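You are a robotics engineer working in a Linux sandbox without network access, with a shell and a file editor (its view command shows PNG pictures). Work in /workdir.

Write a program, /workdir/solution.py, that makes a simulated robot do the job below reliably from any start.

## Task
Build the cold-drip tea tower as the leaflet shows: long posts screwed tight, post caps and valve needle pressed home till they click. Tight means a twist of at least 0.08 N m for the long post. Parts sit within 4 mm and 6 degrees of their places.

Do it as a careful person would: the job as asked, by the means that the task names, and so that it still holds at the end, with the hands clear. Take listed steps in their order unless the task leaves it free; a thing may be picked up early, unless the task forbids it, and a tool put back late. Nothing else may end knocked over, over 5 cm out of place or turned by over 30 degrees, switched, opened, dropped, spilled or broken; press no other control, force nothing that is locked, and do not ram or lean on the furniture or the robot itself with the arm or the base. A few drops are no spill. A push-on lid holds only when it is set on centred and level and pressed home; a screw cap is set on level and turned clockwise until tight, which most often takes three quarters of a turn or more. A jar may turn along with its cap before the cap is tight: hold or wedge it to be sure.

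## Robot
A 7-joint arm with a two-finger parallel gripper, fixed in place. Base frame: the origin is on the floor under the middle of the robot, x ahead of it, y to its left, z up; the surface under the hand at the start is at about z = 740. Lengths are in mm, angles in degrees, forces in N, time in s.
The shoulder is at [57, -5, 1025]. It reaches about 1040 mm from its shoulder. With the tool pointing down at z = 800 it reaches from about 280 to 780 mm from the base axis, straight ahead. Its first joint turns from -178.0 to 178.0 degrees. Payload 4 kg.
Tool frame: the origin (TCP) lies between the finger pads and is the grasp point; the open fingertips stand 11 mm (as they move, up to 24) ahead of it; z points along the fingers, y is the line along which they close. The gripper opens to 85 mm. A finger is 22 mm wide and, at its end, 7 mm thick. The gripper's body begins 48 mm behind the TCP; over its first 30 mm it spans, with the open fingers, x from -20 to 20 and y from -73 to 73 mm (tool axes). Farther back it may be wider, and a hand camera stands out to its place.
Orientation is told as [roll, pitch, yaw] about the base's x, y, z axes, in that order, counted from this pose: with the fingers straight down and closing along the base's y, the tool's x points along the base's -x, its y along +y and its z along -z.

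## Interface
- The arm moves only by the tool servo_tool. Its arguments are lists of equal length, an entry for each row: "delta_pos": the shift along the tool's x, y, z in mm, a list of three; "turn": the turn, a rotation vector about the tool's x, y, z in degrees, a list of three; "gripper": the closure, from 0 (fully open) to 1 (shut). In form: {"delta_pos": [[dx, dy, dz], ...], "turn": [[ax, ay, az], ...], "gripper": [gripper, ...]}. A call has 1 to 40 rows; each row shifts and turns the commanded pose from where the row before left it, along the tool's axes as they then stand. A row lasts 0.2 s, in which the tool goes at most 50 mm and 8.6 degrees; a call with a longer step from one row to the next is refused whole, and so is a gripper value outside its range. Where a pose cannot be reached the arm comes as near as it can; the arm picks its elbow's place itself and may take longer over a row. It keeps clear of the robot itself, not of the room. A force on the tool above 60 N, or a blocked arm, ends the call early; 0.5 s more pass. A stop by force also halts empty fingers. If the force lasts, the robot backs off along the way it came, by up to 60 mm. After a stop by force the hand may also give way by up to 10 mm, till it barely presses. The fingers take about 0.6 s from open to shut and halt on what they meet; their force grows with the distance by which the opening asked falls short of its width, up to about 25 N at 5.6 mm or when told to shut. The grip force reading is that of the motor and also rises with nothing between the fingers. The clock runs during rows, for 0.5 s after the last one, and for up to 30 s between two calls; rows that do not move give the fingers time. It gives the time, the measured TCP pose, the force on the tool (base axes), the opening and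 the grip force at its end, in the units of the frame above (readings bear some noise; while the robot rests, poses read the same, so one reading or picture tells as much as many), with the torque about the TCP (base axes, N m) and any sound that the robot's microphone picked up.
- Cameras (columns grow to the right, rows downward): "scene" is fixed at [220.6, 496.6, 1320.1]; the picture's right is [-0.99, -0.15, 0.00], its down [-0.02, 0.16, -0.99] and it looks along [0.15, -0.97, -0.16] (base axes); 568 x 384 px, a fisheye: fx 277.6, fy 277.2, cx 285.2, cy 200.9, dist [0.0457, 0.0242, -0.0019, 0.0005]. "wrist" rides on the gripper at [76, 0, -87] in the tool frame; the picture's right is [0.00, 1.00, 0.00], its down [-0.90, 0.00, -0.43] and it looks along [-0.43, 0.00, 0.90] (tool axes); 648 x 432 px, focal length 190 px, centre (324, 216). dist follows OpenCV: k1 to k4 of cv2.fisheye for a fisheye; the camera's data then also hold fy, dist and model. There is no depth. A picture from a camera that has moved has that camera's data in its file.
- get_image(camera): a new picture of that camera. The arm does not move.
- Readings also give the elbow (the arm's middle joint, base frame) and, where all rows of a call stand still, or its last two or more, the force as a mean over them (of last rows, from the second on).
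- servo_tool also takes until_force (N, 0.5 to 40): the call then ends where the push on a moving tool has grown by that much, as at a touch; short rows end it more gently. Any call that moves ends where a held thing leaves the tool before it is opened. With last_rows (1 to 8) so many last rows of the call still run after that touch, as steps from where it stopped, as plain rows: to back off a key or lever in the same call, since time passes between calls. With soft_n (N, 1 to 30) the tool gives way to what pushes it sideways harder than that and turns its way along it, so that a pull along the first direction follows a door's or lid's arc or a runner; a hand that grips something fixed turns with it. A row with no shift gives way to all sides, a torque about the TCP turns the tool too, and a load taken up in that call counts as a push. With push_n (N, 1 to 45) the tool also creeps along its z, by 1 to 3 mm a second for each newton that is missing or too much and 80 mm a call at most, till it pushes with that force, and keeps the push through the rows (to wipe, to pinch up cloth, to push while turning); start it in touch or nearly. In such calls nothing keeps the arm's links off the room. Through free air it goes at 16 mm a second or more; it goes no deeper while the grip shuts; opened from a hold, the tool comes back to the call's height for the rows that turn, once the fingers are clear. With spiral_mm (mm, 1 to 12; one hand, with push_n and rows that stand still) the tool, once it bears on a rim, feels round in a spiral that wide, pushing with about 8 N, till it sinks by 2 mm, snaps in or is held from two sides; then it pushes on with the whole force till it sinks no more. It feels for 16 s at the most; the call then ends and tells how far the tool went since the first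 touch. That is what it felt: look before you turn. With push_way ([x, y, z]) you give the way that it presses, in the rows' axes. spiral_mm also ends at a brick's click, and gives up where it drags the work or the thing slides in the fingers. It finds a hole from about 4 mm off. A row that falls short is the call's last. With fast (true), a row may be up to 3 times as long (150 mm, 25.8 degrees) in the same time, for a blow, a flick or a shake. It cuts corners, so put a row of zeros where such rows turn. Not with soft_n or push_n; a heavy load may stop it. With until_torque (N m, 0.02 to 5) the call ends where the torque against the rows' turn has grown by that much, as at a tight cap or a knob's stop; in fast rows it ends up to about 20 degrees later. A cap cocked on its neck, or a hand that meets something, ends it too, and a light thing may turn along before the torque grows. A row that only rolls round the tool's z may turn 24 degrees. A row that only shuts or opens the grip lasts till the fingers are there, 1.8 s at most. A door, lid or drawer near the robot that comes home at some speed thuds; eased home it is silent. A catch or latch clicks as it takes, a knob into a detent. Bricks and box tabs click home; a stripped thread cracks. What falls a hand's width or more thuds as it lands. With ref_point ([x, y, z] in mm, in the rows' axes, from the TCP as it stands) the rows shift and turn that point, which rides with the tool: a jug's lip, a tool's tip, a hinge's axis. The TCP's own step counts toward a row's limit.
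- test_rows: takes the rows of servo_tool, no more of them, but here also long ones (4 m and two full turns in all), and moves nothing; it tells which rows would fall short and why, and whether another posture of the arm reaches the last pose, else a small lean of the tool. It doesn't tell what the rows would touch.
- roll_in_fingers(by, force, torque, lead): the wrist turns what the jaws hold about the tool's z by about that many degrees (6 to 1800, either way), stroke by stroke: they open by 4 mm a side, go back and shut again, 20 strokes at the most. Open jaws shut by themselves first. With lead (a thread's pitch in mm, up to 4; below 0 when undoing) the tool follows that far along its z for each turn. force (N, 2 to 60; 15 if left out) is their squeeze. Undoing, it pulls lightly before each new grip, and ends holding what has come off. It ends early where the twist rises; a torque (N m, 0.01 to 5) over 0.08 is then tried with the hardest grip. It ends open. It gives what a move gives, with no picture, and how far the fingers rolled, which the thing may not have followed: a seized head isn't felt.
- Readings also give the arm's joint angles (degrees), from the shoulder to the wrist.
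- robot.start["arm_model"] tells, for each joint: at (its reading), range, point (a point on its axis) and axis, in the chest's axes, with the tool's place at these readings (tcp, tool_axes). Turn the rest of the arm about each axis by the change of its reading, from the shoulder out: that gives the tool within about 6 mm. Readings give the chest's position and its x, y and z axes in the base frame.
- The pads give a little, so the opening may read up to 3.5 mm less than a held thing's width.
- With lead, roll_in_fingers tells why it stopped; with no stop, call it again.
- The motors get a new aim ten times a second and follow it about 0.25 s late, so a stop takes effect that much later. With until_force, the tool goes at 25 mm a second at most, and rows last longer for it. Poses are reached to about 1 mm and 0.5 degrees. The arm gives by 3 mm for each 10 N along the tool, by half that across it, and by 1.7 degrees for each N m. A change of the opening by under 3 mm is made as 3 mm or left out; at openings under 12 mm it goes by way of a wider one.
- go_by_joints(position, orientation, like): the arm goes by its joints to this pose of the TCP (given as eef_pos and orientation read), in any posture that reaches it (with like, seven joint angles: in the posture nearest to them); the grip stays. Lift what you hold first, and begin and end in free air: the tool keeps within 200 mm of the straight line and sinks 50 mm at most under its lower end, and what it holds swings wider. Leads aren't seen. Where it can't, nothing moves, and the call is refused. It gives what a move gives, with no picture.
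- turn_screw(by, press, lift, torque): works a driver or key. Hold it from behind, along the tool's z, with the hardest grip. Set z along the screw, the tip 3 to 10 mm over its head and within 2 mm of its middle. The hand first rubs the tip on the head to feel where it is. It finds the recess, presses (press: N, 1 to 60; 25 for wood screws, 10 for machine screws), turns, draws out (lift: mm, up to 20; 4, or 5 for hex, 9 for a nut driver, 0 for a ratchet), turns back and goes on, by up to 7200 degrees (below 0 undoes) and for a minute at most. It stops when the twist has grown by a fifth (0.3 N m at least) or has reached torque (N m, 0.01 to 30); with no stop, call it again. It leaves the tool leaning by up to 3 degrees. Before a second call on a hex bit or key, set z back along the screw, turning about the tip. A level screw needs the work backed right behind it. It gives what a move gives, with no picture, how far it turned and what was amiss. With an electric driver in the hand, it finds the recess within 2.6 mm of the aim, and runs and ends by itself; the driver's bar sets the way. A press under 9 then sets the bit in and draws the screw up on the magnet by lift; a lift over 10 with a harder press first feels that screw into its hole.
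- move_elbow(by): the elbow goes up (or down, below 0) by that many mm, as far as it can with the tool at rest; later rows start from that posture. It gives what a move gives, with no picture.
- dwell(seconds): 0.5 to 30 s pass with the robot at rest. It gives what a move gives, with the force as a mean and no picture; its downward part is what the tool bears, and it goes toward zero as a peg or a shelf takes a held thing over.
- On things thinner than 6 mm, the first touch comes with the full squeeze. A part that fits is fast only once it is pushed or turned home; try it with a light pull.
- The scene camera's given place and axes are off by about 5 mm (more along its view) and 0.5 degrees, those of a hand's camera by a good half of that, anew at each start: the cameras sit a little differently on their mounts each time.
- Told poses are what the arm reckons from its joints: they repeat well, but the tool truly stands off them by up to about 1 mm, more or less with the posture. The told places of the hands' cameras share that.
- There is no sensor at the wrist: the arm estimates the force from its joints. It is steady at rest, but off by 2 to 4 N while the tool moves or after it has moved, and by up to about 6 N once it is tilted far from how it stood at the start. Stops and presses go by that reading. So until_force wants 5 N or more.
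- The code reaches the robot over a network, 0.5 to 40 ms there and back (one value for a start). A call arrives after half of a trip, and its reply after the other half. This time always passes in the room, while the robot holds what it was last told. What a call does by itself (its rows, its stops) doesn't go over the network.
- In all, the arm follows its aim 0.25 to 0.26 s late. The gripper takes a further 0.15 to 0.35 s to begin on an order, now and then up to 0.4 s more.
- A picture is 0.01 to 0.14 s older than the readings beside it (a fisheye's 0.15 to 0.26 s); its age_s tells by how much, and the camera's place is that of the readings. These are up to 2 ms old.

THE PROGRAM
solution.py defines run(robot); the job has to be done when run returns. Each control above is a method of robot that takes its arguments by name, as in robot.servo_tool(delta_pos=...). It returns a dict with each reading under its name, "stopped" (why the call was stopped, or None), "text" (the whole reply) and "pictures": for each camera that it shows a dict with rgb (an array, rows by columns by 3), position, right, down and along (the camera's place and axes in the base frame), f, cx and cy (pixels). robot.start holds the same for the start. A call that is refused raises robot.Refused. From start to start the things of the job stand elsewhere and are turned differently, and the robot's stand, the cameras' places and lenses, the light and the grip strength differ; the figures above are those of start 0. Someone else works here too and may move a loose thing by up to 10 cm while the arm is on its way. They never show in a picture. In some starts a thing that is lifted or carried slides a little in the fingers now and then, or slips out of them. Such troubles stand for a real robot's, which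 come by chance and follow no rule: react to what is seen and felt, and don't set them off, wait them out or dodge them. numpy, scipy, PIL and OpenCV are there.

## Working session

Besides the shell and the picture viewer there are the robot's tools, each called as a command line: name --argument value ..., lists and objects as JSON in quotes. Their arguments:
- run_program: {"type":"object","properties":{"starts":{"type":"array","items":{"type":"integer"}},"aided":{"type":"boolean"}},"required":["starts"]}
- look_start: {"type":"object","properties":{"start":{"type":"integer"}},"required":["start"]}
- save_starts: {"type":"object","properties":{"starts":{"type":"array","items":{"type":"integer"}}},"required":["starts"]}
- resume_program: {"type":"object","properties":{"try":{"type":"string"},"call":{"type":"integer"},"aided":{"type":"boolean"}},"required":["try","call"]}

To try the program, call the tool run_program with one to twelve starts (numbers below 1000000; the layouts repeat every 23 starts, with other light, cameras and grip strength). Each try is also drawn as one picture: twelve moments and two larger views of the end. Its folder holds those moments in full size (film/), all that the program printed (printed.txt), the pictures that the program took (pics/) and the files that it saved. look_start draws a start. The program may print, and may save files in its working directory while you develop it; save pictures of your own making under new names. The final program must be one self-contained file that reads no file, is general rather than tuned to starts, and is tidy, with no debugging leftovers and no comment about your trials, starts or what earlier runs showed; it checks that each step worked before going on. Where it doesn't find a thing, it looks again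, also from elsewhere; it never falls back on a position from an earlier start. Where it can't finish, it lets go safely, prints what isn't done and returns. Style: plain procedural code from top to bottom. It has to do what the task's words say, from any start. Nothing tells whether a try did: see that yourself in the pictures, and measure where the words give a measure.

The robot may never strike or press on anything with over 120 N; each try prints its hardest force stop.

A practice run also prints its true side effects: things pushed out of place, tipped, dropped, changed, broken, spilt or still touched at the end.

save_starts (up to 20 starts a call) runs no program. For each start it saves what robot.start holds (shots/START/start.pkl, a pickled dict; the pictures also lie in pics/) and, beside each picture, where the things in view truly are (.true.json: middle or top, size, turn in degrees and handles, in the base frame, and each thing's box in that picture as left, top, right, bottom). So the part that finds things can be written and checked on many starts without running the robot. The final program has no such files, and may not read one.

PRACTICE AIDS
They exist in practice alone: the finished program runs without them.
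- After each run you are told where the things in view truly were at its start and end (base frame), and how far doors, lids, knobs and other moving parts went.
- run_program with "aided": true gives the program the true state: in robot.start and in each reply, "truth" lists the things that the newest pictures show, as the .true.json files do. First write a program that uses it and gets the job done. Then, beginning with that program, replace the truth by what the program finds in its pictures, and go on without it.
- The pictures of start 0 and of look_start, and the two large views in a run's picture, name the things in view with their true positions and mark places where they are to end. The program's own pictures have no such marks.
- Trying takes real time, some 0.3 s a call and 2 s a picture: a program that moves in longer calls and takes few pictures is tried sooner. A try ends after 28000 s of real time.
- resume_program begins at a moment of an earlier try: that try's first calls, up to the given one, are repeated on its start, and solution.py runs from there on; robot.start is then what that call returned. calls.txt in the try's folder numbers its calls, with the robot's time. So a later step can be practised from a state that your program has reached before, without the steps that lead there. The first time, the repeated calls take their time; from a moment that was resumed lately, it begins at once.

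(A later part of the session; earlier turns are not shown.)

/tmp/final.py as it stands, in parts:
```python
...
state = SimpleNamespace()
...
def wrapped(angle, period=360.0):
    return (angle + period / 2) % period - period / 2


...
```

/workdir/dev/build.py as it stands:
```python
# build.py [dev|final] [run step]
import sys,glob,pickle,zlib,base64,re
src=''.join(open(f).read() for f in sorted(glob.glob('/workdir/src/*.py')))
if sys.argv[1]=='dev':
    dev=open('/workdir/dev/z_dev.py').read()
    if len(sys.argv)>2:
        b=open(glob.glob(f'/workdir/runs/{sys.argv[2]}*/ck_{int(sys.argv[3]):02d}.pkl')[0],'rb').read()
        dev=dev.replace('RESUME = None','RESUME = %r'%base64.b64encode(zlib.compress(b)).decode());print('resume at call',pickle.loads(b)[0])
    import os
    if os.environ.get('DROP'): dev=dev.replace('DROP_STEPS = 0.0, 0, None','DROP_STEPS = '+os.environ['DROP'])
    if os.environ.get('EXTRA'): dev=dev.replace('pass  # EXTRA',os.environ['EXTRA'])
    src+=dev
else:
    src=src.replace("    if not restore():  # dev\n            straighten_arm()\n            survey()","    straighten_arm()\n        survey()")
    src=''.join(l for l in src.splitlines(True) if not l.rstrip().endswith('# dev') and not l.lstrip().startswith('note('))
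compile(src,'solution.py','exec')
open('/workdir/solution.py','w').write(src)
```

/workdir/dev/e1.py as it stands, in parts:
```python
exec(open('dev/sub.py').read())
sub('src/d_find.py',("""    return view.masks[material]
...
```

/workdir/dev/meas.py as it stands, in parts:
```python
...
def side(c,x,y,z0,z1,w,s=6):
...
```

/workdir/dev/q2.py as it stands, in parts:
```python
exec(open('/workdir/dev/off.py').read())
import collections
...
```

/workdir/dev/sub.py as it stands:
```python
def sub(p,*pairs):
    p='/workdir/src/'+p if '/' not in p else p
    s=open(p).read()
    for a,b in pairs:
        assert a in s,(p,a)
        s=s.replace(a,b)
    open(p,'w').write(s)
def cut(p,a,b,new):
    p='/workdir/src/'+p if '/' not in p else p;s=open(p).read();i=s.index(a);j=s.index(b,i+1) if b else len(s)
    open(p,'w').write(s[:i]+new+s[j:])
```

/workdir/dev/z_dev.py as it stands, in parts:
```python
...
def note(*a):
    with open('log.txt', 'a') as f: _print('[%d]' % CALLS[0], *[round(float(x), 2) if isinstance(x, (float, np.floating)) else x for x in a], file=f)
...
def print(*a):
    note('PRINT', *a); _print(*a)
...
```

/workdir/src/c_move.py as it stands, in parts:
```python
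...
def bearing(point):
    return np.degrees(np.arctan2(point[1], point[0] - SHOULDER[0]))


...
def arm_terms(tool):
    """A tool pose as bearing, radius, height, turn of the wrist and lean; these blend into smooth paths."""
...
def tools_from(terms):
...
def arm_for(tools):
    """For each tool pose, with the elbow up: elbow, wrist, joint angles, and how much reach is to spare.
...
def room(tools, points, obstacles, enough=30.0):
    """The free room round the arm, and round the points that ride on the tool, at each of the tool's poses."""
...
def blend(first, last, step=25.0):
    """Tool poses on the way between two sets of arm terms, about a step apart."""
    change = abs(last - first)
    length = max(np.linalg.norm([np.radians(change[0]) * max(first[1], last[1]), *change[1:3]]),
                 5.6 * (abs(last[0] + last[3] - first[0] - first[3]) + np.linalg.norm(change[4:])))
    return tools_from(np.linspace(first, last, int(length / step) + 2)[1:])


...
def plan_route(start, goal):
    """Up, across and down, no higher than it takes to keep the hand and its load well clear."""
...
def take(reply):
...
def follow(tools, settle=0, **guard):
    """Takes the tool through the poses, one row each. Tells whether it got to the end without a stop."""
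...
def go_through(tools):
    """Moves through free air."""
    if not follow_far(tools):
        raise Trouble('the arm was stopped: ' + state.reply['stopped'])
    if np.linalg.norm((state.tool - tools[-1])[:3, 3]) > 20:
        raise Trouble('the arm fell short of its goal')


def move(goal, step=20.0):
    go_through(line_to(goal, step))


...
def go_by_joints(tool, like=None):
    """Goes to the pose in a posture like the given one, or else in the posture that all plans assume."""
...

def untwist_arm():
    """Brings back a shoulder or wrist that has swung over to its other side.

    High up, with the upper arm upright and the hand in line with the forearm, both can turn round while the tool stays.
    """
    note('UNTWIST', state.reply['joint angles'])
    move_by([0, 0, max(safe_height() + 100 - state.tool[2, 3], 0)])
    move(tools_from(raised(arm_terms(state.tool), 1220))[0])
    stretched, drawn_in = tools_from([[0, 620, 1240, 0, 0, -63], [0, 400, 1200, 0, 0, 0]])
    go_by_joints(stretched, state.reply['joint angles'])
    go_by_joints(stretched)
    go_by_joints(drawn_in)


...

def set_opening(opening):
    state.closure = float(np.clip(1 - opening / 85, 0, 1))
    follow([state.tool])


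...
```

```bash
cd /workdir; cut -c1-200 runs/051_start127/log.txt; head -16 runs/051_start127/moves.txt | cut -c1-260
```

```text
[302] STEP 9 short post
[302]   way [441.49 323.34 746.    -0.    -0.  ] merit 19.37 open 34 tilt 0.0 terms [ 40.28 500.08 806.5  -25.28   0.    -0.  ]
[302] UNTWIST [100.5, -19.6, 129.5, 125.4, -53.3, 30.5, 107.4]
[311]   hover [ 0.13 -0.01  0.  ] 0.75
[314]   close [-0.01 -0.13  0.  ] 0.86 off [-0.35 -0.13  0.23  0.17  0.02  0.3 ]
[315]   width 16.0
[315]   in hand [ 0.6  0.   0.2 -0.   0.3  0. ]
[318]   held [-0.32 -0.04 -0.15 -0.13 -0.08  0.  ] 0.73 free [-0.28 -0.03 -0.26 -0.18 -0.19  0.  ] 0.73
[319]     STOP stopped in row 5: the held thing left the tool; the commanded pose is now the measured one
[319] PRINT Trouble: the short post slipped out of the fingers
[328]   elbow [-106.76   90.28   34.81] [-40.38  40.78   5.86] [8.4, 34.6, -54.0, 95.0, 30.4, 66.1, 107.3] [26.4, 26.2, -23.4, 95.6, 11.9, 60.4, 124.0]
[337]   elbow [ 66.42 -95.61  25.96] [ 32.77 -41.55   4.98] [71.8, 34.2, 50.4, 89.0, -27.4, 69.7, -110.4] [57.3, 29.2, 25.5, 88.4, -13.2, 65.3, -122.8]
[338]   guess short post [425. 362. 779.] 89 0.69
[338] found again [('short post', array([425., 362., 779.]), 90, 112, 0.7)]
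[338]   way [540.09 306.8  746.    -0.    -0.  ] merit 19.56 open 34 tilt 0.0 terms [ 32.58 569.75 806.5  -17.58   0.    -0.  ]
[341]   hover [ 0.41 -0.24 -0.  ] 0.8
[344]   close [-0.33  0.23 -0.  ] 0.84 off [-1.31  0.42  0.23 -0.14 -0.28 -0.11]
[346]   width 16.0
[346]   in hand [ 0.38 -0.    0.2  -0.   -0.3  -0.  ]
[349]   held [-0.21 -0.04 -0.06 -0.12 -0.07 -0.  ] 0.78 free [-0.23 -0.03 -0.07 -0.16 -0.12 -0.  ] 0.79
[351]   held [ 0.   -0.01 -0.   -0.03  0.07 -0.  ] 0.67 free [-0.11 -0.03  0.33 -0.01  0.45 -0.  ] 0.67
[351]   tower [0.47 0.38 0.07 0.05 0.06 0.07] 0.82
[354]     at 16 [ 0.26 -0.37  0.96  0.05  0.1  -0.08]
[357]     short 0.26 [-0.54 -0.37] [-1.3, -2.0, 1.1] [-0.02, -0.04, -0.01]
[361]   tower [ 0.47 -0.05  0.1   0.04  0.03 -0.  ] 0.81
[361]   seated [0.31 0.18] 0.78 off seat [-0.71 -0.14]
[362] PRINT END done 10 cpu 7 time 834.7 MB 188
303 servo_tool 2 736.6 [504.6, -73.5, 978.4] [-0.1, 44.7, -150.6] J [100.5, -19.6, 129.5, 125.4, -53.3, 30.4, 107.5] E [100.0, -130.9, 1423.1] F [-0.3, -0.3, 1.0] 64.8 None []
304 servo_tool 8 738.7 [504.2, -73.4, 1108.9] [0.1, 44.7, -150.1] J [91.8, -2.5, 129.0, 110.2, -47.1, 58.0, 89.7] E [75.9, -12.9, 1444.9] F [-0.2, 0.2, 1.6] 64.8 None []
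305 servo_tool 7 740.6 [505.0, -73.4, 1220.4] [0.2, 44.7, -150.6] J [85.7, 3.2, 127.9, 92.7, -45.8, 76.5, 77.2] E [77.9, 26.9, 1444.9] F [-1.5, 1.0, -0.5] 64.8 None []
306 go_by_joints 0 743.6 [679.9, -0.1, 1239.4] [-0.3, 62.9, 179.8] J [61.2, 41.6, 113.6, 98.4, -91.0, 62.1, 62.1] E [209.1, 241.9, 1335.1] F [-0.2, -0.9, 3.2] 64.8 None []
307 go_by_joints 0 749.4 [680.1, 0.5, 1239.7] [-0.1, 62.9, 179.9] J [4.0, 4.9, 4.6, 96.8, -2.6, 15.4, 2.4] E [96.9, -3.0, 1444.0] F [1.3, -0.1, 2.5] 64.8 None []
308 go_by_joints 0 754.5 [460.2, -0.5, 1200.2] [-0.2, 0.1, -179.9] J [-0.5, 13.0, -0.2, 63.2, -0.1, 103.7, 0.4] E [155.1, -6.1, 1435.2] F [0.8, -1.8, 0.3] 64.8 None []
309 servo_tool 13 757.6 [441.2, 323.1, 875.9] [0.2, 0.0, -165.2] J [34.4, 36.0, -9.3, 89.7, 6.8, 54.9, -31.1] E [265.9, 135.0, 1366.2] F [-0.7, -1.5, 1.2] 64.8 None []
310 servo_tool 1 758.7 [441.2, 322.6, 876.5] [0.1, 0.0, -165.2] J [34.3, 35.9, -9.3, 89.8, 6.8, 54.9, -31.1] E [265.9, 134.3, 1365.9] F [0.1, -0.8, 0.9] 34.0 None []
312 servo_tool 2 759.8 [441.6, 323.2, 870.4] [0.1, 0.0, -165.2] J [34.4, 36.4, -9.2, 90.1, 6.9, 54.1, -31.1] E [268.9, 135.9, 1364.0] F [-0.4, -0.6, 1.7] 34.0 None []
313 servo_tool 14 763.1 [441.4, 323.0, 806.6] [0.2, -0.1, -164.7] J [35.0, 42.1, -8.3, 93.4, 8.0, 45.2, -31.6] E [294.1, 157.1, 1337.9] F [0.6, -1.6, 0.4] 34.0 None []
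315 servo_tool 1 764.2 [441.1, 323.3, 806.7] [-0.1, -0.3, -164.7] J [34.7, 42.1, -8.5, 93.4, 7.7, 45.3, -31.2] E [295.0, 156.0, 1336.9] F [0.2, -0.9, 2.0] 16.0 None []
316 servo_tool 4 765.6 [441.2, 323.2, 818.7] [-0.1, -0.2, -164.7] J [34.6, 41.0, -8.7, 92.9, 7.5, 46.9, -31.0] E [290.0, 152.1, 1343.0] F [-0.8, -0.3, -0.9] 16.0 None []
317 servo_tool 4 766.9 [441.5, 323.0, 878.2] [-0.1, -0.2, -164.7] J [34.1, 35.9, -9.5, 89.4, 6.4, 55.4, -30.1] E [267.0, 132.9, 1366.0] F [-0.8, -1.1, -1.2] 16.0 None []
319 servo_tool 19 768.6 [456.4, 289.3, 946.6] [-0.1, -0.3, -166.1] J [29.9, 30.1, -9.4, 85.5, 4.9, 65.0, -26.2] E [245.1, 100.0, 1388.9] F [-1.1, -0.3, 0.6] 0.0 stopped in row 5: the held thing left the tool; the commanded pose is now the measured one []
320 servo_tool 17 772.5 [445.4, 220.4, 940.3] [0.1, -0.2, 74.6] J [43.5, 24.6, 19.9, 96.7, -9.6, 60.2, -125.8] E [193.0, 118.0, 1406.0] F [-0.4, -1.1, 1.3] 0.0 None []
321 servo_tool 1 774.0 [445.5, 220.4, 940.4] [0.1, -0.2, 74.6] J [43.4, 24.6, 19.9, 96.7, -9.6, 60.2, -125.8] E [193.0, 118.0, 1406.0] F [-0.4, -1.1, 1.2] 85.2 None []
```

```bash
cd /workdir; EXTRA="STEPS[9:]=[]; travel(pose_of([441,323,900],facing([441,323],-25)))" python dev/build.py dev 050_start127 9; awk '$6+0<1000' /dev/null; grep -n "J \[[^]]*\]" runs/040_start66/moves.txt | awk -F'J ' '{split($2,a,","); if (a[6]+0<10) print $0}' | cut -c1-200 | head -12; ls runs/040_start66; head -3 runs/040_start66/calls.txt;  head -3 runs/040_start66/moves.txt | cut -c1-100
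```

```text
resume at call 302
1:264 servo_tool 7 696.7 [637.0, 107.4, 1080.6] [-31.2, -26.4, 121.8] J [-43.2, 52.1, -82.5, 73.4, -155.0, -64.0, 90.5] E [291.9, -233.1, 1287.8] F [-0.2, -1.6, -0.3] 8.0 None []
2:265 move_elbow 0 698.3 [637.5, 107.4, 1080.3] [-31.1, -26.4, 121.8] J [-40.1, 43.1, -64.8, 73.3, -174.7, -61.2, 103.9] E [271.1, -190.0, 1336.0] F [1.9, -1.3, 1.0] 8.0 None ['out of reach, approache
3:266 move_elbow 0 699.1 [637.5, 107.4, 1080.3] [-31.1, -26.4, 121.8] J [-40.1, 43.1, -64.8, 73.3, -174.6, -61.2, 103.9] E [271.1, -190.0, 1336.0] F [2.0, -1.0, 0.9] 8.0 None ['out of reach, approache
4:269 servo_tool 2 700.6 [637.5, 107.4, 1080.3] [-31.1, -26.4, 121.8] J [-40.1, 43.1, -64.8, 73.3, -174.6, -61.2, 103.9] E [271.1, -190.0, 1336.0] F [1.9, -1.1, 1.0] 8.0 None []
5:270 move_elbow 0 701.5 [637.5, 107.4, 1080.3] [-31.1, -26.4, 121.8] J [-40.1, 43.1, -64.8, 73.3, -174.6, -61.2, 103.9] E [271.1, -190.0, 1336.0] F [2.1, -1.2, 0.9] 8.0 None ['out of reach, approache
6:271 move_elbow 0 702.3 [637.5, 107.4, 1080.3] [-31.1, -26.4, 121.8] J [-40.1, 43.1, -64.8, 73.3, -174.6, -61.2, 103.9] E [271.1, -190.0, 1336.0] F [1.8, -1.1, 1.0] 8.0 None ['out of reach, approache
7:274 servo_tool 2 703.8 [637.5, 107.4, 1080.3] [-31.1, -26.4, 121.8] J [-40.1, 43.1, -64.8, 73.3, -174.6, -61.2, 103.9] E [271.1, -190.0, 1336.0] F [2.2, -1.1, 1.1] 8.0 None []
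8:275 move_elbow 0 704.6 [637.5, 107.4, 1080.3] [-31.1, -26.4, 121.8] J [-40.1, 43.1, -64.8, 73.3, -174.6, -61.2, 103.9] E [271.1, -190.0, 1336.0] F [1.7, -1.2, 1.2] 8.0 None ['out of reach, approache
9:276 move_elbow 0 705.5 [637.5, 107.4, 1080.3] [-31.1, -26.4, 121.8] J [-40.1, 43.1, -64.8, 73.3, -174.6, -61.2, 103.9] E [271.1, -190.0, 1336.0] F [2.0, -1.1, 1.1] 8.0 None ['out of reach, approache
10:279 servo_tool 2 706.9 [637.5, 107.4, 1080.3] [-31.1, -26.4, 121.8] J [-40.1, 43.1, -64.8, 73.3, -174.6, -61.2, 103.9] E [271.1, -190.0, 1336.0] F [2.2, -1.3, 1.1] 8.0 None []
11:280 move_elbow 0 707.8 [637.5, 107.4, 1080.3] [-31.1, -26.4, 121.8] J [-40.1, 43.1, -64.8, 73.3, -174.6, -61.2, 103.9] E [271.1, -190.0, 1336.0] F [1.9, -1.5, 1.2] 8.0 None ['out of reach, approach
12:281 move_elbow 0 708.7 [637.5, 107.4, 1080.3] [-31.1, -26.4, 121.8] J [-40.1, 43.1, -64.8, 73.3, -174.6, -61.2, 103.9] E [271.1, -190.0, 1336.0] F [2.1, -1.2, 1.2] 8.0 None ['out of reach, approach
calls.txt
ck_07.pkl
film
film.png
log.txt
moves.txt
pics
printed.txt
solution.py
truth.pkl
1 1.1 s servo_tool
2 2.0 s move_elbow
3 10.4 s go_by_joints
264 servo_tool 7 696.7 [637.0, 107.4, 1080.6] [-31.2, -26.4, 121.8] J [-43.2, 52.1, -82.5, 73.4, -15
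265 move_elbow 0 698.3 [637.5, 107.4, 1080.3] [-31.1, -26.4, 121.8] J [-40.1, 43.1, -64.8, 73.3, -17
266 move_elbow 0 699.1 [637.5, 107.4, 1080.3] [-31.1, -26.4, 121.8] J [-40.1, 43.1, -64.8, 73.3, -17
```

resume_program --try "050_start127" --call 313 --aided true

```text
start 127: the program ran to its end; ended at 760 s after 6 calls; force stops 0; side effects: none; picture: runs/052_start127/film.png
truly, at the start (base frame, mm): tower base middle [514.0, -70.0, 757.0], turned -90.0 degrees; short post middle [442.0, 323.0, 791.0], turned 81.0 degrees; short post middle [491.0, 315.0, 791.0], turned 81.0 degrees; short post middle [540.0, 306.0, 791.0], turned 81.0 degrees; shelf ring middle [394.0, 166.0, 747.0], turned 109.0 degrees; shelf ring middle [591.0, 142.0, 747.0], turned 160.0 degrees; glass carafe middle [569.0, -255.0, 779.0], turned 171.0 degrees; carafe funnel middle [358.0, -2.0, 748.0], turned -83.0 degrees; short leaf glass middle [754.0, -163.0, 776.0], turned -3.0 degrees; tall water glass middle [590.0, -587.0, 787.0], turned 55.0 degrees; stemmed leaf filter middle [673.0, -128.0, 777.0], turned -32.0 degrees; drip spreader middle [810.0, -474.0, 748.0], turned -80.0 degrees; ice grid middle [416.0, -433.0, 773.0], turned -31.0 degrees; wooden lid middle [394.0, -245.0, 748.0], turned -35.0 degrees; long post middle [449.0, 370.0, 827.0], turned 81.0 degrees; post cap middle [472.0, -510.0, 750.0], turned 45.0 degrees
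truly, at the end (base frame, mm): tower base middle [514.0, -70.0, 757.0], turned -90.0 degrees; short post middle [442.0, 323.0, 791.0], turned 81.0 degrees; short post middle [491.0, 315.0, 791.0], turned 81.0 degrees; short post middle [540.0, 306.0, 791.0], turned 81.0 degrees; shelf ring middle [514.0, -70.0, 906.0], turned 30.0 degrees; shelf ring middle [591.0, 142.0, 747.0], turned 160.0 degrees; glass carafe middle [514.0, -70.0, 803.0], turned 138.0 degrees; carafe funnel middle [514.0, -70.0, 843.0], turned -48.0 degrees; short leaf glass middle [513.0, -69.0, 894.0], turned 3.0 degrees; tall water glass middle [590.0, -587.0, 787.0], turned 55.0 degrees; stemmed leaf filter middle [513.0, -68.0, 910.0], turned -32.0 degrees; drip spreader middle [513.0, -69.0, 932.0], turned -36.0 degrees; ice grid middle [416.0, -433.0, 773.0], turned -31.0 degrees; wooden lid middle [394.0, -245.0, 748.0], turned -35.0 degrees; long post middle [580.0, -70.0, 845.0], turned 26.0 degrees; post cap middle [472.0, -510.0, 750.0], turned 45.0 degrees
Stopped: the arm fell short of its goal
Not done: 
END done 9 cpu 0 time 760.3 MB 82
```

```bash
cd /workdir; cat runs/052_start127/moves.txt | cut -c1-360
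```

```text
303 servo_tool 4 755.0 [451.0, 308.7, 951.4] [-2.1, 1.7, -156.0] J [175.2, -57.2, 92.0, 88.0, 57.5, 86.8, -58.4] E [410.0, -16.9, 1258.0] F [-1.2, -1.6, 0.8] 64.8 None []
304 move_elbow 0 755.9 [451.0, 308.8, 951.7] [-2.0, 1.7, -155.9] J [175.3, -55.6, 94.1, 87.9, 55.8, 85.2, -57.2] E [404.2, -16.1, 1268.0] F [-0.4, -1.4, 0.5] 64.8 None ['out of reach, approached as far as the arm can: row 1']
305 servo_tool 15 757.5 [447.6, 304.7, 1038.3] [-2.3, 1.9, -156.3] J [175.3, -50.8, 88.1, 78.8, 51.8, 95.6, -54.1] E [381.9, -15.1, 1295.9] F [-0.6, -1.6, 1.0] 64.8 None ['out of reach, approached as far as the arm can: row 5 (row 5: joint 1 at its end (1 is at the shoulder); short by 9.0 mm and 0.0 degrees)']
306 move_elbow 0 758.5 [447.7, 304.8, 1038.3] [-2.2, 1.9, -156.4] J [175.3, -45.6, 96.1, 78.8, 45.4, 90.6, -49.4] E [356.0, -11.9, 1323.1] F [0.7, -1.8, 0.5] 64.8 None ['out of reach, approached as far as the arm can: row 1']
307 servo_tool 3 759.4 [449.3, 304.2, 1054.0] [-2.4, 2.1, -156.4] J [175.4, -45.8, 94.0, 76.5, 46.1, 93.4, -49.3] E [357.0, -12.0, 1321.9] F [-1.0, -0.4, -0.3] 64.8 None ['out of reach, approached as far as the arm can: row 2 (row 2: joint 1 at its end (1 is at the shoulder); short by 14.0 mm and 0.0 degrees)']
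308 move_elbow 0 760.3 [449.1, 304.0, 1054.1] [-2.4, 2.1, -156.4] J [175.4, -45.1, 95.2, 76.6, 45.1, 92.7, -48.6] E [353.0, -11.0, 1326.0] F [-0.4, -0.8, 0.9] 64.8 None ['out of reach, approached as far as the arm can: row 1']
```

```bash
cd /workdir; cat > dev/q.py <<'E'
exec(open('dev/sub.py').read())
cut('c_move.py','def untwist_arm():','def set_opening(','''def route_to(goal):
    """The tool's poses along a clear way to the goal."""
    start = arm_terms(state.tool)
    last_joint = state.reply['joint angles'][6]
    start[3] = last_joint + wrapped(start[3] - last_joint)
    stops = plan_route(start, arm_terms(goal))
    return [tool for first, last in zip(stops, stops[1:]) if first is not last
            for tool in blend(first, last, 30.0 if state.held else 44.0)]


def untwist_arm():
    """Brings back a shoulder or wrist that has swung over to its other side.

    High up, with the upper arm upright and the hand in line with the forearm, both can turn round while the tool stays.
    """
    note('UNTWIST', state.reply['joint angles'])
    drawn_in, stretched = tools_from([[bearing(state.tool[:3, 3]), 400, 1200, 0, 0, 0], [0, 620, 1240, 0, 0, -63]])
    follow(route_to(drawn_in)[:40])
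    for tool in (drawn_in, stretched):
        go_by_joints(tool, state.reply['joint angles'])
    for tool in (stretched, drawn_in):
        go_by_joints(tool)


def travel(goal, opening=None):
    """Goes to the goal by a clear way, and there opens the fingers if asked."""
    if state.reply['joint angles'][1] < -8 or state.reply['joint angles'][5] < 0:
        untwist_arm()
    go_through(route_to(goal))
    if opening:
        set_opening(opening)


''')
E
python dev/q.py; EXTRA="STEPS[9:]=[]; travel(pose_of([441,323,900],facing([441,323],-25)))" python dev/build.py dev 050_start127 9
```

```text
resume at call 302
```

resume_program --try "050_start127" --call 313 --aided true

```text
start 127: the program ran to its end; ended at 776 s after 7 calls; force stops 0; side effects: none; picture: runs/053_start127/film.png
truly, at the start (base frame, mm): tower base middle [514.0, -70.0, 757.0], turned -90.0 degrees; short post middle [442.0, 323.0, 791.0], turned 81.0 degrees; short post middle [491.0, 315.0, 791.0], turned 81.0 degrees; short post middle [540.0, 306.0, 791.0], turned 81.0 degrees; shelf ring middle [394.0, 166.0, 747.0], turned 109.0 degrees; shelf ring middle [591.0, 142.0, 747.0], turned 160.0 degrees; glass carafe middle [569.0, -255.0, 779.0], turned 171.0 degrees; carafe funnel middle [358.0, -2.0, 748.0], turned -83.0 degrees; short leaf glass middle [754.0, -163.0, 776.0], turned -3.0 degrees; tall water glass middle [590.0, -587.0, 787.0], turned 55.0 degrees; stemmed leaf filter middle [673.0, -128.0, 777.0], turned -32.0 degrees; drip spreader middle [810.0, -474.0, 748.0], turned -80.0 degrees; ice grid middle [416.0, -433.0, 773.0], turned -31.0 degrees; wooden lid middle [394.0, -245.0, 748.0], turned -35.0 degrees; long post middle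 [449.0, 370.0, 827.0], turned 81.0 degrees; post cap middle [472.0, -510.0, 750.0], turned 45.0 degrees
truly, at the end (base frame, mm): tower base middle [514.0, -70.0, 757.0], turned -90.0 degrees; short post middle [442.0, 323.0, 791.0], turned 81.0 degrees; short post middle [491.0, 315.0, 791.0], turned 81.0 degrees; short post middle [540.0, 306.0, 791.0], turned 81.0 degrees; shelf ring middle [514.0, -70.0, 906.0], turned 30.0 degrees; shelf ring middle [591.0, 142.0, 747.0], turned 160.0 degrees; glass carafe middle [514.0, -70.0, 803.0], turned 138.0 degrees; carafe funnel middle [514.0, -70.0, 843.0], turned -48.0 degrees; short leaf glass middle [513.0, -69.0, 894.0], turned 3.0 degrees; tall water glass middle [590.0, -587.0, 787.0], turned 55.0 degrees; stemmed leaf filter middle [513.0, -68.0, 910.0], turned -32.0 degrees; drip spreader middle [513.0, -69.0, 932.0], turned -36.0 degrees; ice grid middle [416.0, -433.0, 773.0], turned -31.0 degrees; wooden lid middle [394.0, -245.0, 748.0], turned -35.0 degrees; long post middle [580.0, -70.0, 845.0], turned 26.0 degrees; post cap middle [472.0, -510.0, 750.0], turned 45.0 degrees
END done 9 cpu 0 time 776.2 MB 82
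```

```bash
cd /workdir; cat runs/053_start127/moves.txt | cut -c1-260; grep -n -A14 "STEP 7" runs/039_start66/log.txt | cut -c1-160 | head -20; awk '$1>=255 && $1<=266' runs/039_start66/moves.txt | cut -c1-180
```

```text
303 servo_tool 8 756.0 [374.1, 247.0, 1200.2] [-0.2, 0.0, -141.7] J [170.3, -30.8, 89.2, 64.8, 33.2, 111.8, -29.2] E [269.0, -23.9, 1390.0] F [0.0, -1.1, 1.5] 64.8 None []
304 go_by_joints 0 756.7 [373.4, 247.9, 1199.8] [-0.2, -0.1, -141.8] J [170.5, -30.8, 89.2, 64.8, 33.2, 111.8, -29.4] E [268.9, -22.9, 1388.9] F [-0.2, -1.7, 1.7] 64.8 None []
305 go_by_joints 0 761.2 [680.1, 0.0, 1240.2] [0.2, 62.9, -179.6] J [111.3, -25.2, 85.3, 98.1, 73.6, 35.1, -56.6] E [132.9, -157.1, 1407.9] F [-0.1, 0.0, 2.2] 64.8 None []
306 go_by_joints 0 766.9 [680.6, -0.5, 1240.0] [0.4, 63.1, -179.7] J [4.3, 4.9, 4.9, 96.9, -2.0, 15.1, 1.9] E [97.1, -3.0, 1444.0] F [-0.1, 0.5, 1.3] 64.8 None []
307 go_by_joints 0 772.0 [374.2, 248.4, 1200.6] [0.0, 0.2, -141.7] J [35.5, 13.1, -3.8, 63.1, 0.9, 103.7, -0.7] E [140.0, 51.1, 1435.2] F [-0.5, -2.2, -0.1] 64.8 None []
308 servo_tool 9 774.3 [440.3, 322.0, 898.8] [0.0, -0.2, -164.6] J [41.1, 33.6, 1.6, 88.5, -1.2, 58.1, -23.7] E [239.1, 149.0, 1375.0] F [-0.8, -1.6, 0.6] 64.8 None []
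309 servo_tool 7 776.2 [439.3, 321.8, 1001.1] [0.0, -0.1, -164.5] J [41.1, 27.7, 1.5, 78.3, -0.8, 74.1, -24.0] E [210.9, 124.9, 1397.1] F [0.0, -1.3, 0.1] 65.2 None []
104:[201] STEP 7 filter
105-[201]   way [ 322.29 -338.09  740.      0.     -0.  ] merit 19.94 open 26 tilt 0.0 terms [-52.2 427.9 824.    2.2  -0.    0. ]
106-[204]   hover [0.27 0.2  0.  ] 0.82
107-[207]   close [-0.18  0.24  0.  ] 0.94 off [-0.15  0.11  0.48 -0.28 -0.09  0.1 ]
108-[208]   width 8.0
109-[208]   in hand [-0.68 -0.    0.2  -0.   -0.1   0.  ]
110-[210]     STOP FORCED: the held thing left the tool
111-[210] PRINT Trouble: the filter slipped out of the fingers
112-[227]   guess filter [ 374. -393.  752.] 104 0.74
113-[227] found again [('filter', array([ 374., -393.,  752.]), 104, -48, 0.62)]
114-[227] ASIDE filter [ 350.07 -366.49  761.2    37.15  -41.36] [676.72  30.58 761.2  -47.57 -28.78] 104.0
115-[227]   way [ 350.07 -366.49  761.2    37.15  -41.36] merit 7.57 open 26 tilt 104.0 terms [-51.07 498.6  770.7    5.43  -9.68  -0.71]
116-[230]   hover [-0.33 -0.24  0.  ] 0.62
117-[233]   close [0.05 0.64 0.  ] 0.66 off [-0.02  1.44 -0.73  0.09  0.16  0.02]
118-[235]   width 8.0
255 servo_tool 1 680.7 [648.1, 9.2, 773.3] [0.4, -37.7, 31.7] J [-26.0, 50.5, -20.6, 108.0, -104.0, 11.9, -30.4] E [348.1, -147.0, 1294.0] F [0.6, -0.1, 1.4] 8.0 None []
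256 servo_tool 4 682.1 [647.1, 8.9, 785.3] [0.4, -37.7, 31.7] J [-28.2, 49.6, -23.9, 108.1, -98.4, 9.5, -35.5] E [338.0, -155.9, 1299.0] F [0.0, 0.0, 0.6] 8.0 None []
257 servo_tool 6 684.0 [646.3, 9.8, 878.3] [0.5, -37.7, 31.6] J [-49.9, 54.5, -64.4, 105.3, -113.2, -23.2, -13.8] E [271.9, -265.1, 1274.0] F [0.8, -0.5, 1.2] 8.0 None []
258 servo_tool 8 686.2 [646.2, 34.7, 908.2] [-8.5, -36.7, 56.0] J [-51.7, 61.3, -77.6, 99.9, -118.0, -36.9, 12.5] E [279.0, -294.0, 1232.1] F [2.0, -1.1, 1.7] 8.0 None []
259 move_elbow 0 688.0 [646.2, 34.9, 909.1] [-9.0, -36.6, 56.6] J [-47.3, 50.1, -61.5, 100.0, -144.5, -25.4, 32.9] E [270.0, -239.9, 1299.0] F [-0.2, 0.5, -1.7] 8.0 None []
260 servo_tool 8 690.1 [643.3, 70.9, 908.1] [-20.2, -32.9, 89.9] J [-47.4, 60.4, -73.0, 94.1, -137.8, -38.0, 57.0] E [298.0, -274.2, 1238.0] F [0.2, -0.5, 0.6] 8.0 None []
261 move_elbow 0 692.1 [643.2, 71.0, 908.0] [-20.2, -32.9, 89.9] J [-41.8, 49.8, -55.2, 94.3, -168.6, -31.1, 81.5] E [292.0, -218.2, 1300.0] F [1.8, 0.2, 1.1] 8.0 None []
262 servo_tool 8 694.2 [637.4, 106.5, 908.6] [-31.2, -26.4, 121.8] J [-43.8, 63.0, -72.6, 88.9, -147.3, -43.2, 92.8] E [322.0, -264.9, 1221.1] F [2.2, -1.5, 0.5] 8.0 None []
263 move_elbow 0 695.9 [637.2, 106.7, 908.7] [-31.1, -26.4, 121.8] J [-39.2, 53.7, -56.6, 89.1, -172.2, -38.7, 112.1] E [314.9, -218.1, 1278.0] F [0.5, -0.7, 1.2] 8.0 None ['out of
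264 servo_tool 8 698.0 [630.7, 141.3, 909.0] [-39.5, -16.8, 151.0] J [-39.8, 68.0, -75.7, 82.4, -149.7, -51.7, 122.8] E [352.1, -256.0, 1187.9] F [0.5, -0.7, 2.0] 8.0 None []
265 move_elbow 0 699.7 [630.8, 141.2, 909.1] [-39.3, -16.4, 150.9] J [-35.7, 58.1, -58.5, 82.9, -172.8, -47.2, 139.8] E [343.0, -214.0, 1252.1] F [-0.3, -1.1, 2.8] 8.0 None ['out o
266 servo_tool 8 701.9 [621.3, 176.2, 909.0] [-46.2, -4.1, 177.0] J [-35.9, 75.7, -83.0, 76.5, -146.1, -60.9, 148.1] E [383.0, -247.0, 1135.1] F [0.0, -2.1, 1.0] 8.0 None []
```

```bash
cd /workdir; EXTRA="STEPS[7:]=[]; state.closure=1.0; state.setbacks=0; travel(pose_of([441,223,980],facing([441,223],-25)))" python dev/build.py dev 039_start66 7
```

```text
resume at call 201
```

resume_program --try "039_start66" --call 266 --aided true

```text
start 66: the program ran to its end; ended at 717 s after 8 calls; force stops 0; side effects: dt filter is still touched; picture: runs/054_start66/film.png
truly, at the start (base frame, mm): tower base middle [464.0, 130.0, 757.0], turned -90.0 degrees; short post middle [353.0, 483.0, 791.0], turned 94.0 degrees; short post middle [403.0, 486.0, 791.0], turned 94.0 degrees; short post middle [453.0, 490.0, 791.0], turned 94.0 degrees; shelf ring middle [349.0, 342.0, 747.0], turned 110.0 degrees; shelf ring middle [541.0, 342.0, 747.0], turned 160.0 degrees; glass carafe middle [642.0, 50.0, 779.0], turned 39.0 degrees; carafe funnel middle [425.0, -125.0, 748.0], turned 68.0 degrees; short leaf glass middle [746.0, -66.0, 776.0], turned -113.0 degrees; tall water glass middle [688.0, -242.0, 787.0], turned 48.0 degrees; stemmed leaf filter middle [323.0, -339.0, 777.0], turned -129.0 degrees; drip spreader middle [310.0, 81.0, 748.0], turned 153.0 degrees; ice grid middle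 [456.0, -37.0, 773.0], turned -20.0 degrees; wooden lid middle [327.0, -78.0, 748.0], turned 28.0 degrees; long post middle [350.0, 531.0, 827.0], turned 94.0 degrees; post cap middle [374.0, -282.0, 750.0], turned -79.0 degrees
truly, at the end (base frame, mm): tower base middle [464.0, 130.0, 757.0], turned -90.0 degrees; short post middle [353.0, 483.0, 791.0], turned 94.0 degrees; short post middle [403.0, 486.0, 791.0], turned 94.0 degrees; short post middle [453.0, 490.0, 791.0], turned 94.0 degrees; shelf ring middle [349.0, 342.0, 747.0], turned 110.0 degrees; shelf ring middle [465.0, 131.0, 906.0], turned 150.0 degrees; glass carafe middle [464.0, 131.0, 803.0], turned 97.0 degrees; short leaf glass middle [465.0, 131.0, 894.0], turned -88.0 degrees; tall water glass middle [688.0, -242.0, 787.0], turned 48.0 degrees; stemmed leaf filter middle [801.0, -1.0, 1276.0], turned -80.0 degrees; drip spreader middle [310.0, 81.0, 748.0], turned 153.0 degrees; wooden lid middle [327.0, -78.0, 748.0], turned 28.0 degrees; long post middle [530.0, 131.0, 845.0], turned 49.0 degrees; long post middle [431.0, 187.0, 845.0], turned 95.0 degrees; copper valve needle middle [303.0, 480.0, 805.0], turned 94.0 degrees
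Stopped: it found no way there; nothing moved
Not done: 
END done 7 cpu 0 time 717.4 MB 82
```

```bash
cd /workdir; cat runs/054_start66/moves.txt | cut -c1-260
```

```text
202 servo_tool 9 705.0 [442.1, 120.1, 1199.2] [0.2, 0.2, -162.5] J [-24.3, 31.8, -87.9, 62.1, -145.0, -112.3, 149.1] E [253.0, -99.1, 1386.1] F [1.7, 0.5, 1.3] 8.0 None []
203 go_by_joints 0 706.5 [441.9, 119.3, 1199.6] [-0.2, 0.1, -162.4] J [-24.5, 31.9, -88.1, 61.9, -145.2, -112.4, 149.3] E [253.1, -99.9, 1385.0] F [1.3, 0.4, 0.7] 8.0 None []
204 go_by_joints 0 711.2 [679.7, 0.3, 1239.8] [0.3, 62.9, -179.7] J [-61.1, 24.3, -86.8, 95.2, -107.1, -34.0, 123.3] E [130.9, -151.9, 1411.0] F [-0.5, -0.9, 0.6] 8.0 None []
206 servo_tool 6 713.0 [763.5, 0.2, 1264.9] [0.3, 62.9, -179.7] J [-42.8, 33.6, -78.1, 77.1, -105.9, -42.9, 132.5] E [220.1, -162.1, 1378.9] F [0.6, -1.9, 0.8] 8.0 None []
207 move_elbow 0 715.5 [763.5, 0.6, 1264.9] [0.3, 62.9, -179.7] J [-19.8, 18.1, -28.4, 77.8, -154.2, -24.5, 160.7] E [177.8, -49.1, 1425.9] F [1.4, -0.9, 1.2] 8.0 None []
208 servo_tool 2 716.4 [779.3, -0.6, 1269.3] [0.3, 62.8, -179.7] J [-20.8, 20.9, -31.7, 73.9, -150.2, -27.0, 158.7] E [195.0, -58.0, 1419.0] F [1.1, -0.7, -0.7] 8.0 None []
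209 move_elbow 0 717.4 [779.1, -0.4, 1269.5] [0.3, 62.8, -179.7] J [-19.1, 20.4, -28.9, 73.9, -152.9, -26.6, 160.6] E [193.9, -53.2, 1419.8] F [0.6, -1.1, -0.7] 8.0 None []
```

```bash
cd /workdir; python - <<'E'
exec(open('/workdir/dev/off.py').read())
a=arm_for(tools_from([[0, 645, 1310, 0, 0, -76]]));print(a.joints,a.spare)
exec(open('dev/sub.py').read())
sub('c_move.py',("[0, 620, 1240, 0, 0, -63]","[0, 645, 1310, 0, 0, -76]"),
("""        go_by_joints(tool, state.reply['joint angles'])
""","""        go_by_joints(tool, state.reply['joint angles'])
    take(state.robot.move_elbow(by=300))
"""))
E
EXTRA="STEPS[7:]=[]; state.closure=1.0; state.setbacks=0; travel(pose_of([441,223,980],facing([441,223],-25)))" python dev/build.py dev 039_start66 7
```

```text
[[ 0.    4.91  0.   95.94 -0.    3.15  0.  ]] [-72.5]
resume at call 201
```

resume_program --try "039_start66" --call 266 --aided true

```text
start 66: the program ran to its end; ended at 718 s after 9 calls; force stops 0; side effects: dt filter is still touched; picture: runs/055_start66/film.png
truly, at the start (base frame, mm): tower base middle [464.0, 130.0, 757.0], turned -90.0 degrees; short post middle [353.0, 483.0, 791.0], turned 94.0 degrees; short post middle [403.0, 486.0, 791.0], turned 94.0 degrees; short post middle [453.0, 490.0, 791.0], turned 94.0 degrees; shelf ring middle [349.0, 342.0, 747.0], turned 110.0 degrees; shelf ring middle [541.0, 342.0, 747.0], turned 160.0 degrees; glass carafe middle [642.0, 50.0, 779.0], turned 39.0 degrees; carafe funnel middle [425.0, -125.0, 748.0], turned 68.0 degrees; short leaf glass middle [746.0, -66.0, 776.0], turned -113.0 degrees; tall water glass middle [688.0, -242.0, 787.0], turned 48.0 degrees; stemmed leaf filter middle [323.0, -339.0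, 777.0], turned -129.0 degrees; drip spreader middle [310.0, 81.0, 748.0], turned 153.0 degrees; ice grid middle [456.0, -37.0, 773.0], turned -20.0 degrees; wooden lid middle [327.0, -78.0, 748.0], turned 28.0 degrees; long post middle [350.0, 531.0, 827.0], turned 94.0 degrees; post cap middle [374.0, -282.0, 750.0], turned -79.0 degrees
truly, at the end (base frame, mm): tower base middle [464.0, 130.0, 757.0], turned -90.0 degrees; short post middle [353.0, 483.0, 791.0], turned 94.0 degrees; short post middle [403.0, 486.0, 791.0], turned 94.0 degrees; short post middle [453.0, 490.0, 791.0], turned 94.0 degrees; shelf ring middle [349.0, 342.0, 747.0], turned 110.0 degrees; shelf ring middle [465.0, 131.0, 906.0], turned 150.0 degrees; glass carafe middle [464.0, 131.0, 803.0], turned 97.0 degrees; short leaf glass middle [465.0, 131.0, 894.0], turned -88.0 degrees; tall water glass middle [688.0, -242.0, 787.0], turned 48.0 degrees; stemmed leaf filter middle [875.0, -1.0, 1351.0], turned -78.0 degrees; drip spreader middle [310.0, 81.0, 748.0], turned 153.0 degrees; wooden lid middle [327.0, -78.0, 748.0], turned 28.0 degrees; long post middle [530.0, 131.0, 845.0], turned 49.0 degrees; long post middle [431.0, 187.0, 845.0], turned 95.0 degrees; copper valve needle middle [303.0, 480.0, 805.0], turned 94.0 degrees
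Stopped: it found no way there; nothing moved
Not done: 
END done 7 cpu 0 time 718.2 MB 82
```

```bash
cd /workdir; cat runs/055_start66/moves.txt | cut -c1-260
```

```text
202 servo_tool 9 704.4 [440.3, 120.5, 1200.7] [0.3, 0.3, -162.4] J [-24.3, 31.6, -88.0, 62.2, -145.1, -112.3, 149.1] E [251.0, -99.1, 1387.1] F [1.3, 0.2, 1.0] 7.6 None []
203 go_by_joints 0 705.1 [441.3, 119.3, 1200.0] [-0.3, 0.1, -162.4] J [-24.5, 31.9, -88.1, 61.9, -145.3, -112.4, 149.3] E [253.1, -100.9, 1385.0] F [1.7, 0.4, 2.2] 7.6 None []
204 go_by_joints 0 709.6 [704.8, -0.6, 1309.8] [-1.1, 75.9, 178.9] J [-60.4, 31.3, -95.2, 94.5, -80.5, -38.2, 106.3] E [153.9, -190.9, 1388.0] F [1.0, -2.1, -0.7] 7.6 None []
205 move_elbow 0 711.5 [705.3, 0.5, 1309.8] [-1.1, 75.9, 178.8] J [-55.0, 13.5, -67.6, 94.5, -96.9, -14.6, 106.3] E [105.1, -81.1, 1434.9] F [-0.5, -2.4, 0.1] 7.6 None ['out of reach, approached as far as the arm can: row 1']
207 servo_tool 6 713.4 [798.8, 1.0, 1328.1] [0.3, 76.0, -179.8] J [-37.6, 29.0, -64.4, 75.7, -97.3, -27.5, 120.5] E [212.0, -128.0, 1395.9] F [0.2, -1.1, 0.5] 7.6 None []
208 move_elbow 0 715.5 [798.8, 0.6, 1328.7] [0.3, 76.0, -179.8] J [-18.8, 19.6, -27.8, 76.3, -132.8, -13.2, 140.6] E [189.0, -49.9, 1421.9] F [-0.6, -1.2, 1.3] 7.6 None []
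209 servo_tool 4 716.8 [855.7, 0.7, 1340.2] [-1.0, 75.8, 178.9] J [-17.6, 28.9, -33.2, 61.6, -132.4, -21.0, 146.4] E [249.0, -66.9, 1394.9] F [-0.2, -2.0, -1.5] 7.6 None []
210 move_elbow 0 718.2 [855.6, 0.6, 1339.7] [-1.1, 75.8, 178.9] J [-11.7, 27.1, -21.5, 61.9, -147.6, -18.2, 156.2] E [245.1, -43.9, 1399.9] F [-0.1, -2.7, 0.9] 7.6 None []
```

```bash
cd /workdir; python - <<'E'
exec(open('/workdir/dev/off.py').read())
a=arm_for(tools_from([[0, 630, 1325-5*b, 0, 0, b-79] for b in (-18,18)]));print(a.joints,a.spare)
exec(open('dev/sub.py').read())
cut('c_move.py','def untwist_arm():','def travel(','''def untwist_arm():
    """Brings back a shoulder or wrist that has swung over to its other side.

    High up, with the upper arm upright and the hand almost in line with the forearm, both turn round while the tool stays.
    """
    note('UNTWIST', state.reply['joint angles'])
    drawn_in = tools_from([bearing(state.tool[:3, 3]), 400, 1200, 0, 0, 0])[0]
    follow(route_to(drawn_in)[:40])
    go_by_joints(drawn_in, state.reply['joint angles'])
    bend = 18 if state.reply['joint angles'][5] > 0 else -18
    stretched, ahead = tools_from([[0, 630, 1325 - 5 * bend, 0, 0, bend - 79], [0, 400, 1200, 0, 0, 0]])
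    go_by_joints(stretched, state.reply['joint angles'])
    go_by_joints(stretched, [0, 5, 0, 96, 0, bend, 0])
    move(ahead)


''')
E
EXTRA="STEPS[7:]=[]; state.closure=1.0; state.setbacks=0; travel(pose_of([441,223,980],facing([441,223],-25)))" python dev/build.py dev 039_start66 7
```

```text
[[   0.      2.17    0.    100.33 -180.     19.5   180.  ]
 [   0.      6.87    0.     93.68   -0.     18.45    0.  ]] [-60.   -30.93]
resume at call 201
```

resume_program --try "039_start66" --call 266 --aided true

```text
start 66: the program ran to its end; ended at 710 s after 5 calls; force stops 0; side effects: dt filter is still touched; picture: runs/056_start66/film.png
truly, at the start (base frame, mm): tower base middle [464.0, 130.0, 757.0], turned -90.0 degrees; short post middle [353.0, 483.0, 791.0], turned 94.0 degrees; short post middle [403.0, 486.0, 791.0], turned 94.0 degrees; short post middle [453.0, 490.0, 791.0], turned 94.0 degrees; shelf ring middle [349.0, 342.0, 747.0], turned 110.0 degrees; shelf ring middle [541.0, 342.0, 747.0], turned 160.0 degrees; glass carafe middle [642.0, 50.0, 779.0], turned 39.0 degrees; carafe funnel middle [425.0, -125.0, 748.0], turned 68.0 degrees; short leaf glass middle [746.0, -66.0, 776.0], turned -113.0 degrees; tall water glass middle [688.0, -242.0, 787.0], turned 48.0 degrees; stemmed leaf filter middle [323.0, -339.0, 777.0], turned -129.0 degrees; drip spreader middle [310.0, 81.0, 748.0], turned 153.0 degrees; ice grid middle [456.0, -37.0, 773.0], turned -20.0 degrees; wooden lid middle [327.0, -78.0, 748.0], turned 28.0 degrees; long post middle [350.0, 531.0, 827.0], turned 94.0 degrees; post cap middle [374.0, -282.0, 750.0], turned -79.0 degrees
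truly, at the end (base frame, mm): tower base middle [464.0, 130.0, 757.0], turned -90.0 degrees; short post middle [353.0, 483.0, 791.0], turned 94.0 degrees; short post middle [403.0, 486.0, 791.0], turned 94.0 degrees; short post middle [453.0, 490.0, 791.0], turned 94.0 degrees; shelf ring middle [349.0, 342.0, 747.0], turned 110.0 degrees; shelf ring middle [465.0, 131.0, 906.0], turned 150.0 degrees; glass carafe middle [464.0, 131.0, 803.0], turned 97.0 degrees; carafe funnel middle [464.0, 131.0, 843.0], turned 53.0 degrees; short leaf glass middle [465.0, 131.0, 894.0], turned -88.0 degrees; tall water glass middle [688.0, -242.0, 787.0], turned 48.0 degrees; stemmed leaf filter middle [455.0, 124.0, 1214.0], turned -68.0 degrees; drip spreader middle [310.0, 81.0, 748.0], turned 153.0 degrees; ice grid middle [456.0, -37.0, 773.0], turned -20.0 degrees; wooden lid middle [327.0, -78.0, 748.0], turned 28.0 degrees; long post middle [530.0, 131.0, 845.0], turned 49.0 degrees; post cap middle [374.0, -282.0, 750.0], turned -79.0 degrees
Stopped: it found no way there; nothing moved
Not done: 
END done 7 cpu 0 time 710.1 MB 82
```

```bash
cd /workdir; cat runs/056_start66/moves.txt | cut -c1-260
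```

```text
202 servo_tool 9 705.0 [442.1, 120.1, 1199.2] [0.2, 0.2, -162.5] J [-24.3, 31.8, -87.9, 62.1, -145.0, -112.3, 149.1] E [253.0, -99.1, 1386.1] F [1.7, 0.5, 1.3] 8.0 None []
203 go_by_joints 0 706.5 [441.9, 119.3, 1199.6] [-0.2, 0.1, -162.4] J [-24.5, 31.9, -88.1, 61.9, -145.2, -112.4, 149.3] E [253.1, -99.9, 1385.0] F [1.3, 0.4, 0.7] 8.0 None []
205 servo_tool 3 707.6 [441.2, 120.0, 1230.7] [-0.2, 0.1, -162.4] J [-20.2, 30.3, -84.3, 54.2, -145.5, -117.5, 152.0] E [251.1, -82.0, 1391.1] F [1.2, -0.6, 0.3] 8.0 None []
206 move_elbow 0 710.1 [441.3, 120.2, 1230.0] [-0.2, 0.0, -162.4] J [-2.5, 16.8, -32.1, 55.0, -170.8, -110.4, 172.3] E [178.2, -11.0, 1429.0] F [1.5, -1.9, 0.7] 8.0 None []
```

```bash
cd /workdir; python - <<'E'
exec(open('dev/sub.py').read())
cut('c_move.py','def untwist_arm():','def travel(','''def untwist_arm():
    """Brings back a shoulder or wrist that has swung over to its other side.

    High up, with the upper arm upright and the hand almost in line with the forearm, both turn round within little room.
    """
    note('UNTWIST', state.reply['joint angles'])
    drawn_in, ahead, bent_down, bent_up = tools_from([[bearing(state.tool[:3, 3]), 400, 1200, 0, 0, 0], [0, 400, 1200, 0, 0, 0],
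                                                      [0, 620, 1240, 0, 0, -63], [0, 645, 1400, 0, 0, -95]])
    follow(route_to(drawn_in)[:40])
    for tool in (drawn_in, bent_down):
        go_by_joints(tool, state.reply['joint angles'])
    tool, bend = (bent_down, 15) if state.reply['joint angles'][5] > 0 else (bent_up, -15)
    go_by_joints(tool, [0, 5, 0, 96, 0, bend, 0])
    move(ahead)


''')
E
EXTRA="STEPS[7:]=[]; state.closure=1.0; state.setbacks=0; travel(pose_of([441,223,980],facing([441,223],-25)))" python dev/build.py dev 039_start66 7
```

```text
resume at call 201
```

resume_program --try "039_start66" --call 266 --aided true

```text
start 66: the program ran to its end; ended at 729 s after 10 calls; force stops 0; side effects: dt filter is still touched; picture: runs/057_start66/film.png
truly, at the start (base frame, mm): tower base middle [464.0, 130.0, 757.0], turned -90.0 degrees; short post middle [353.0, 483.0, 791.0], turned 94.0 degrees; short post middle [403.0, 486.0, 791.0], turned 94.0 degrees; short post middle [453.0, 490.0, 791.0], turned 94.0 degrees; shelf ring middle [349.0, 342.0, 747.0], turned 110.0 degrees; shelf ring middle [541.0, 342.0, 747.0], turned 160.0 degrees; glass carafe middle [642.0, 50.0, 779.0], turned 39.0 degrees; carafe funnel middle [425.0, -125.0, 748.0], turned 68.0 degrees; short leaf glass middle [746.0, -66.0, 776.0], turned -113.0 degrees; tall water glass middle [688.0, -242.0, 787.0], turned 48.0 degrees; stemmed leaf filter middle [323.0, -339.0, 777.0], turned -129.0 degrees; drip spreader middle [310.0, 81.0, 748.0], turned 153.0 degrees; ice grid middle [456.0, -37.0, 773.0], turned -20.0 degrees; wooden lid middle [327.0, -78.0, 748.0], turned 28.0 degrees; long post middle [350.0, 531.0, 827.0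], turned 94.0 degrees; post cap middle [374.0, -282.0, 750.0], turned -79.0 degrees
truly, at the end (base frame, mm): tower base middle [464.0, 130.0, 757.0], turned -90.0 degrees; short post middle [353.0, 483.0, 791.0], turned 94.0 degrees; short post middle [403.0, 486.0, 791.0], turned 94.0 degrees; short post middle [453.0, 490.0, 791.0], turned 94.0 degrees; shelf ring middle [349.0, 342.0, 747.0], turned 110.0 degrees; shelf ring middle [465.0, 131.0, 906.0], turned 150.0 degrees; glass carafe middle [464.0, 131.0, 803.0], turned 97.0 degrees; carafe funnel middle [464.0, 131.0, 843.0], turned 53.0 degrees; short leaf glass middle [465.0, 131.0, 894.0], turned -88.0 degrees; stemmed leaf filter middle [456.0, 224.0, 994.0], turned -81.0 degrees; drip spreader middle [310.0, 81.0, 748.0], turned 153.0 degrees; wooden lid middle [327.0, -78.0, 748.0], turned 28.0 degrees; long post middle [530.0, 131.0, 845.0], turned 49.0 degrees; post cap middle [374.0, -282.0, 750.0], turned -79.0 degrees; long post middle [431.0, 73.0, 845.0], turned 87.0 degrees; long post middle [431.0, 187.0, 845.0], turned 95.0 degrees
END done 7 cpu 0 time 728.5 MB 82
```

```bash
cd /workdir; cat runs/057_start66/moves.txt | cut -c1-260
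```

```text
202 servo_tool 9 705.0 [442.1, 120.1, 1199.2] [0.2, 0.2, -162.5] J [-24.3, 31.8, -87.9, 62.1, -145.0, -112.3, 149.1] E [253.0, -99.1, 1386.1] F [1.7, 0.5, 1.3] 8.0 None []
203 go_by_joints 0 706.5 [441.9, 119.3, 1199.6] [-0.2, 0.1, -162.4] J [-24.5, 31.9, -88.1, 61.9, -145.2, -112.4, 149.3] E [253.1, -99.9, 1385.0] F [1.3, 0.4, 0.7] 8.0 None []
204 go_by_joints 0 711.2 [679.7, 0.3, 1239.8] [0.3, 62.9, -179.7] J [-61.1, 24.3, -86.8, 95.2, -107.1, -34.0, 123.3] E [130.9, -151.9, 1411.0] F [-0.5, -0.9, 0.6] 8.0 None []
205 go_by_joints 0 718.8 [705.1, 0.6, 1399.9] [-179.8, 85.1, 0.0] J [-4.0, 4.3, -4.3, 98.8, -1.7, -17.9, 2.0] E [90.0, -7.9, 1444.1] F [1.1, -2.4, 1.8] 8.0 None []
206 servo_tool 6 720.5 [628.5, -1.0, 1337.8] [0.4, 65.6, -179.8] J [7.3, -3.9, 6.9, 90.0, 1.9, 28.2, -1.4] E [33.0, -8.9, 1444.9] F [1.4, -1.8, 2.9] 8.0 None []
207 servo_tool 6 722.3 [551.5, 0.9, 1275.4] [0.0, 35.3, -179.8] J [7.3, 1.1, 7.8, 73.8, -0.5, 69.9, 0.6] E [69.1, -4.1, 1444.8] F [-0.8, 0.1, 2.2] 8.0 None []
208 servo_tool 6 724.0 [475.1, 0.0, 1211.6] [0.0, 6.1, 179.8] J [6.2, 10.6, 8.6, 64.5, -1.8, 98.9, 1.6] E [139.0, 2.9, 1438.0] F [0.7, 0.5, 1.1] 8.0 None []
209 servo_tool 2 724.9 [459.7, -0.1, 1200.2] [-0.1, 0.0, -179.8] J [5.8, 12.8, 8.6, 63.5, -2.1, 103.9, 2.3] E [155.0, 4.2, 1435.0] F [0.6, 0.4, 1.3] 8.0 None []
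210 servo_tool 9 727.4 [441.4, 223.0, 979.8] [0.0, -0.2, -174.6] J [28.9, 21.7, -1.6, 92.0, 0.5, 66.5, -25.2] E [199.0, 70.1, 1415.9] F [1.2, 1.4, 1.6] 8.0 None []
211 servo_tool 3 728.5 [441.2, 222.8, 1010.5] [0.0, -0.2, -174.6] J [28.9, 20.2, -1.6, 88.4, 0.4, 71.7, -25.1] E [189.0, 65.0, 1420.0] F [1.1, 0.5, -0.5] 8.0 None []
```

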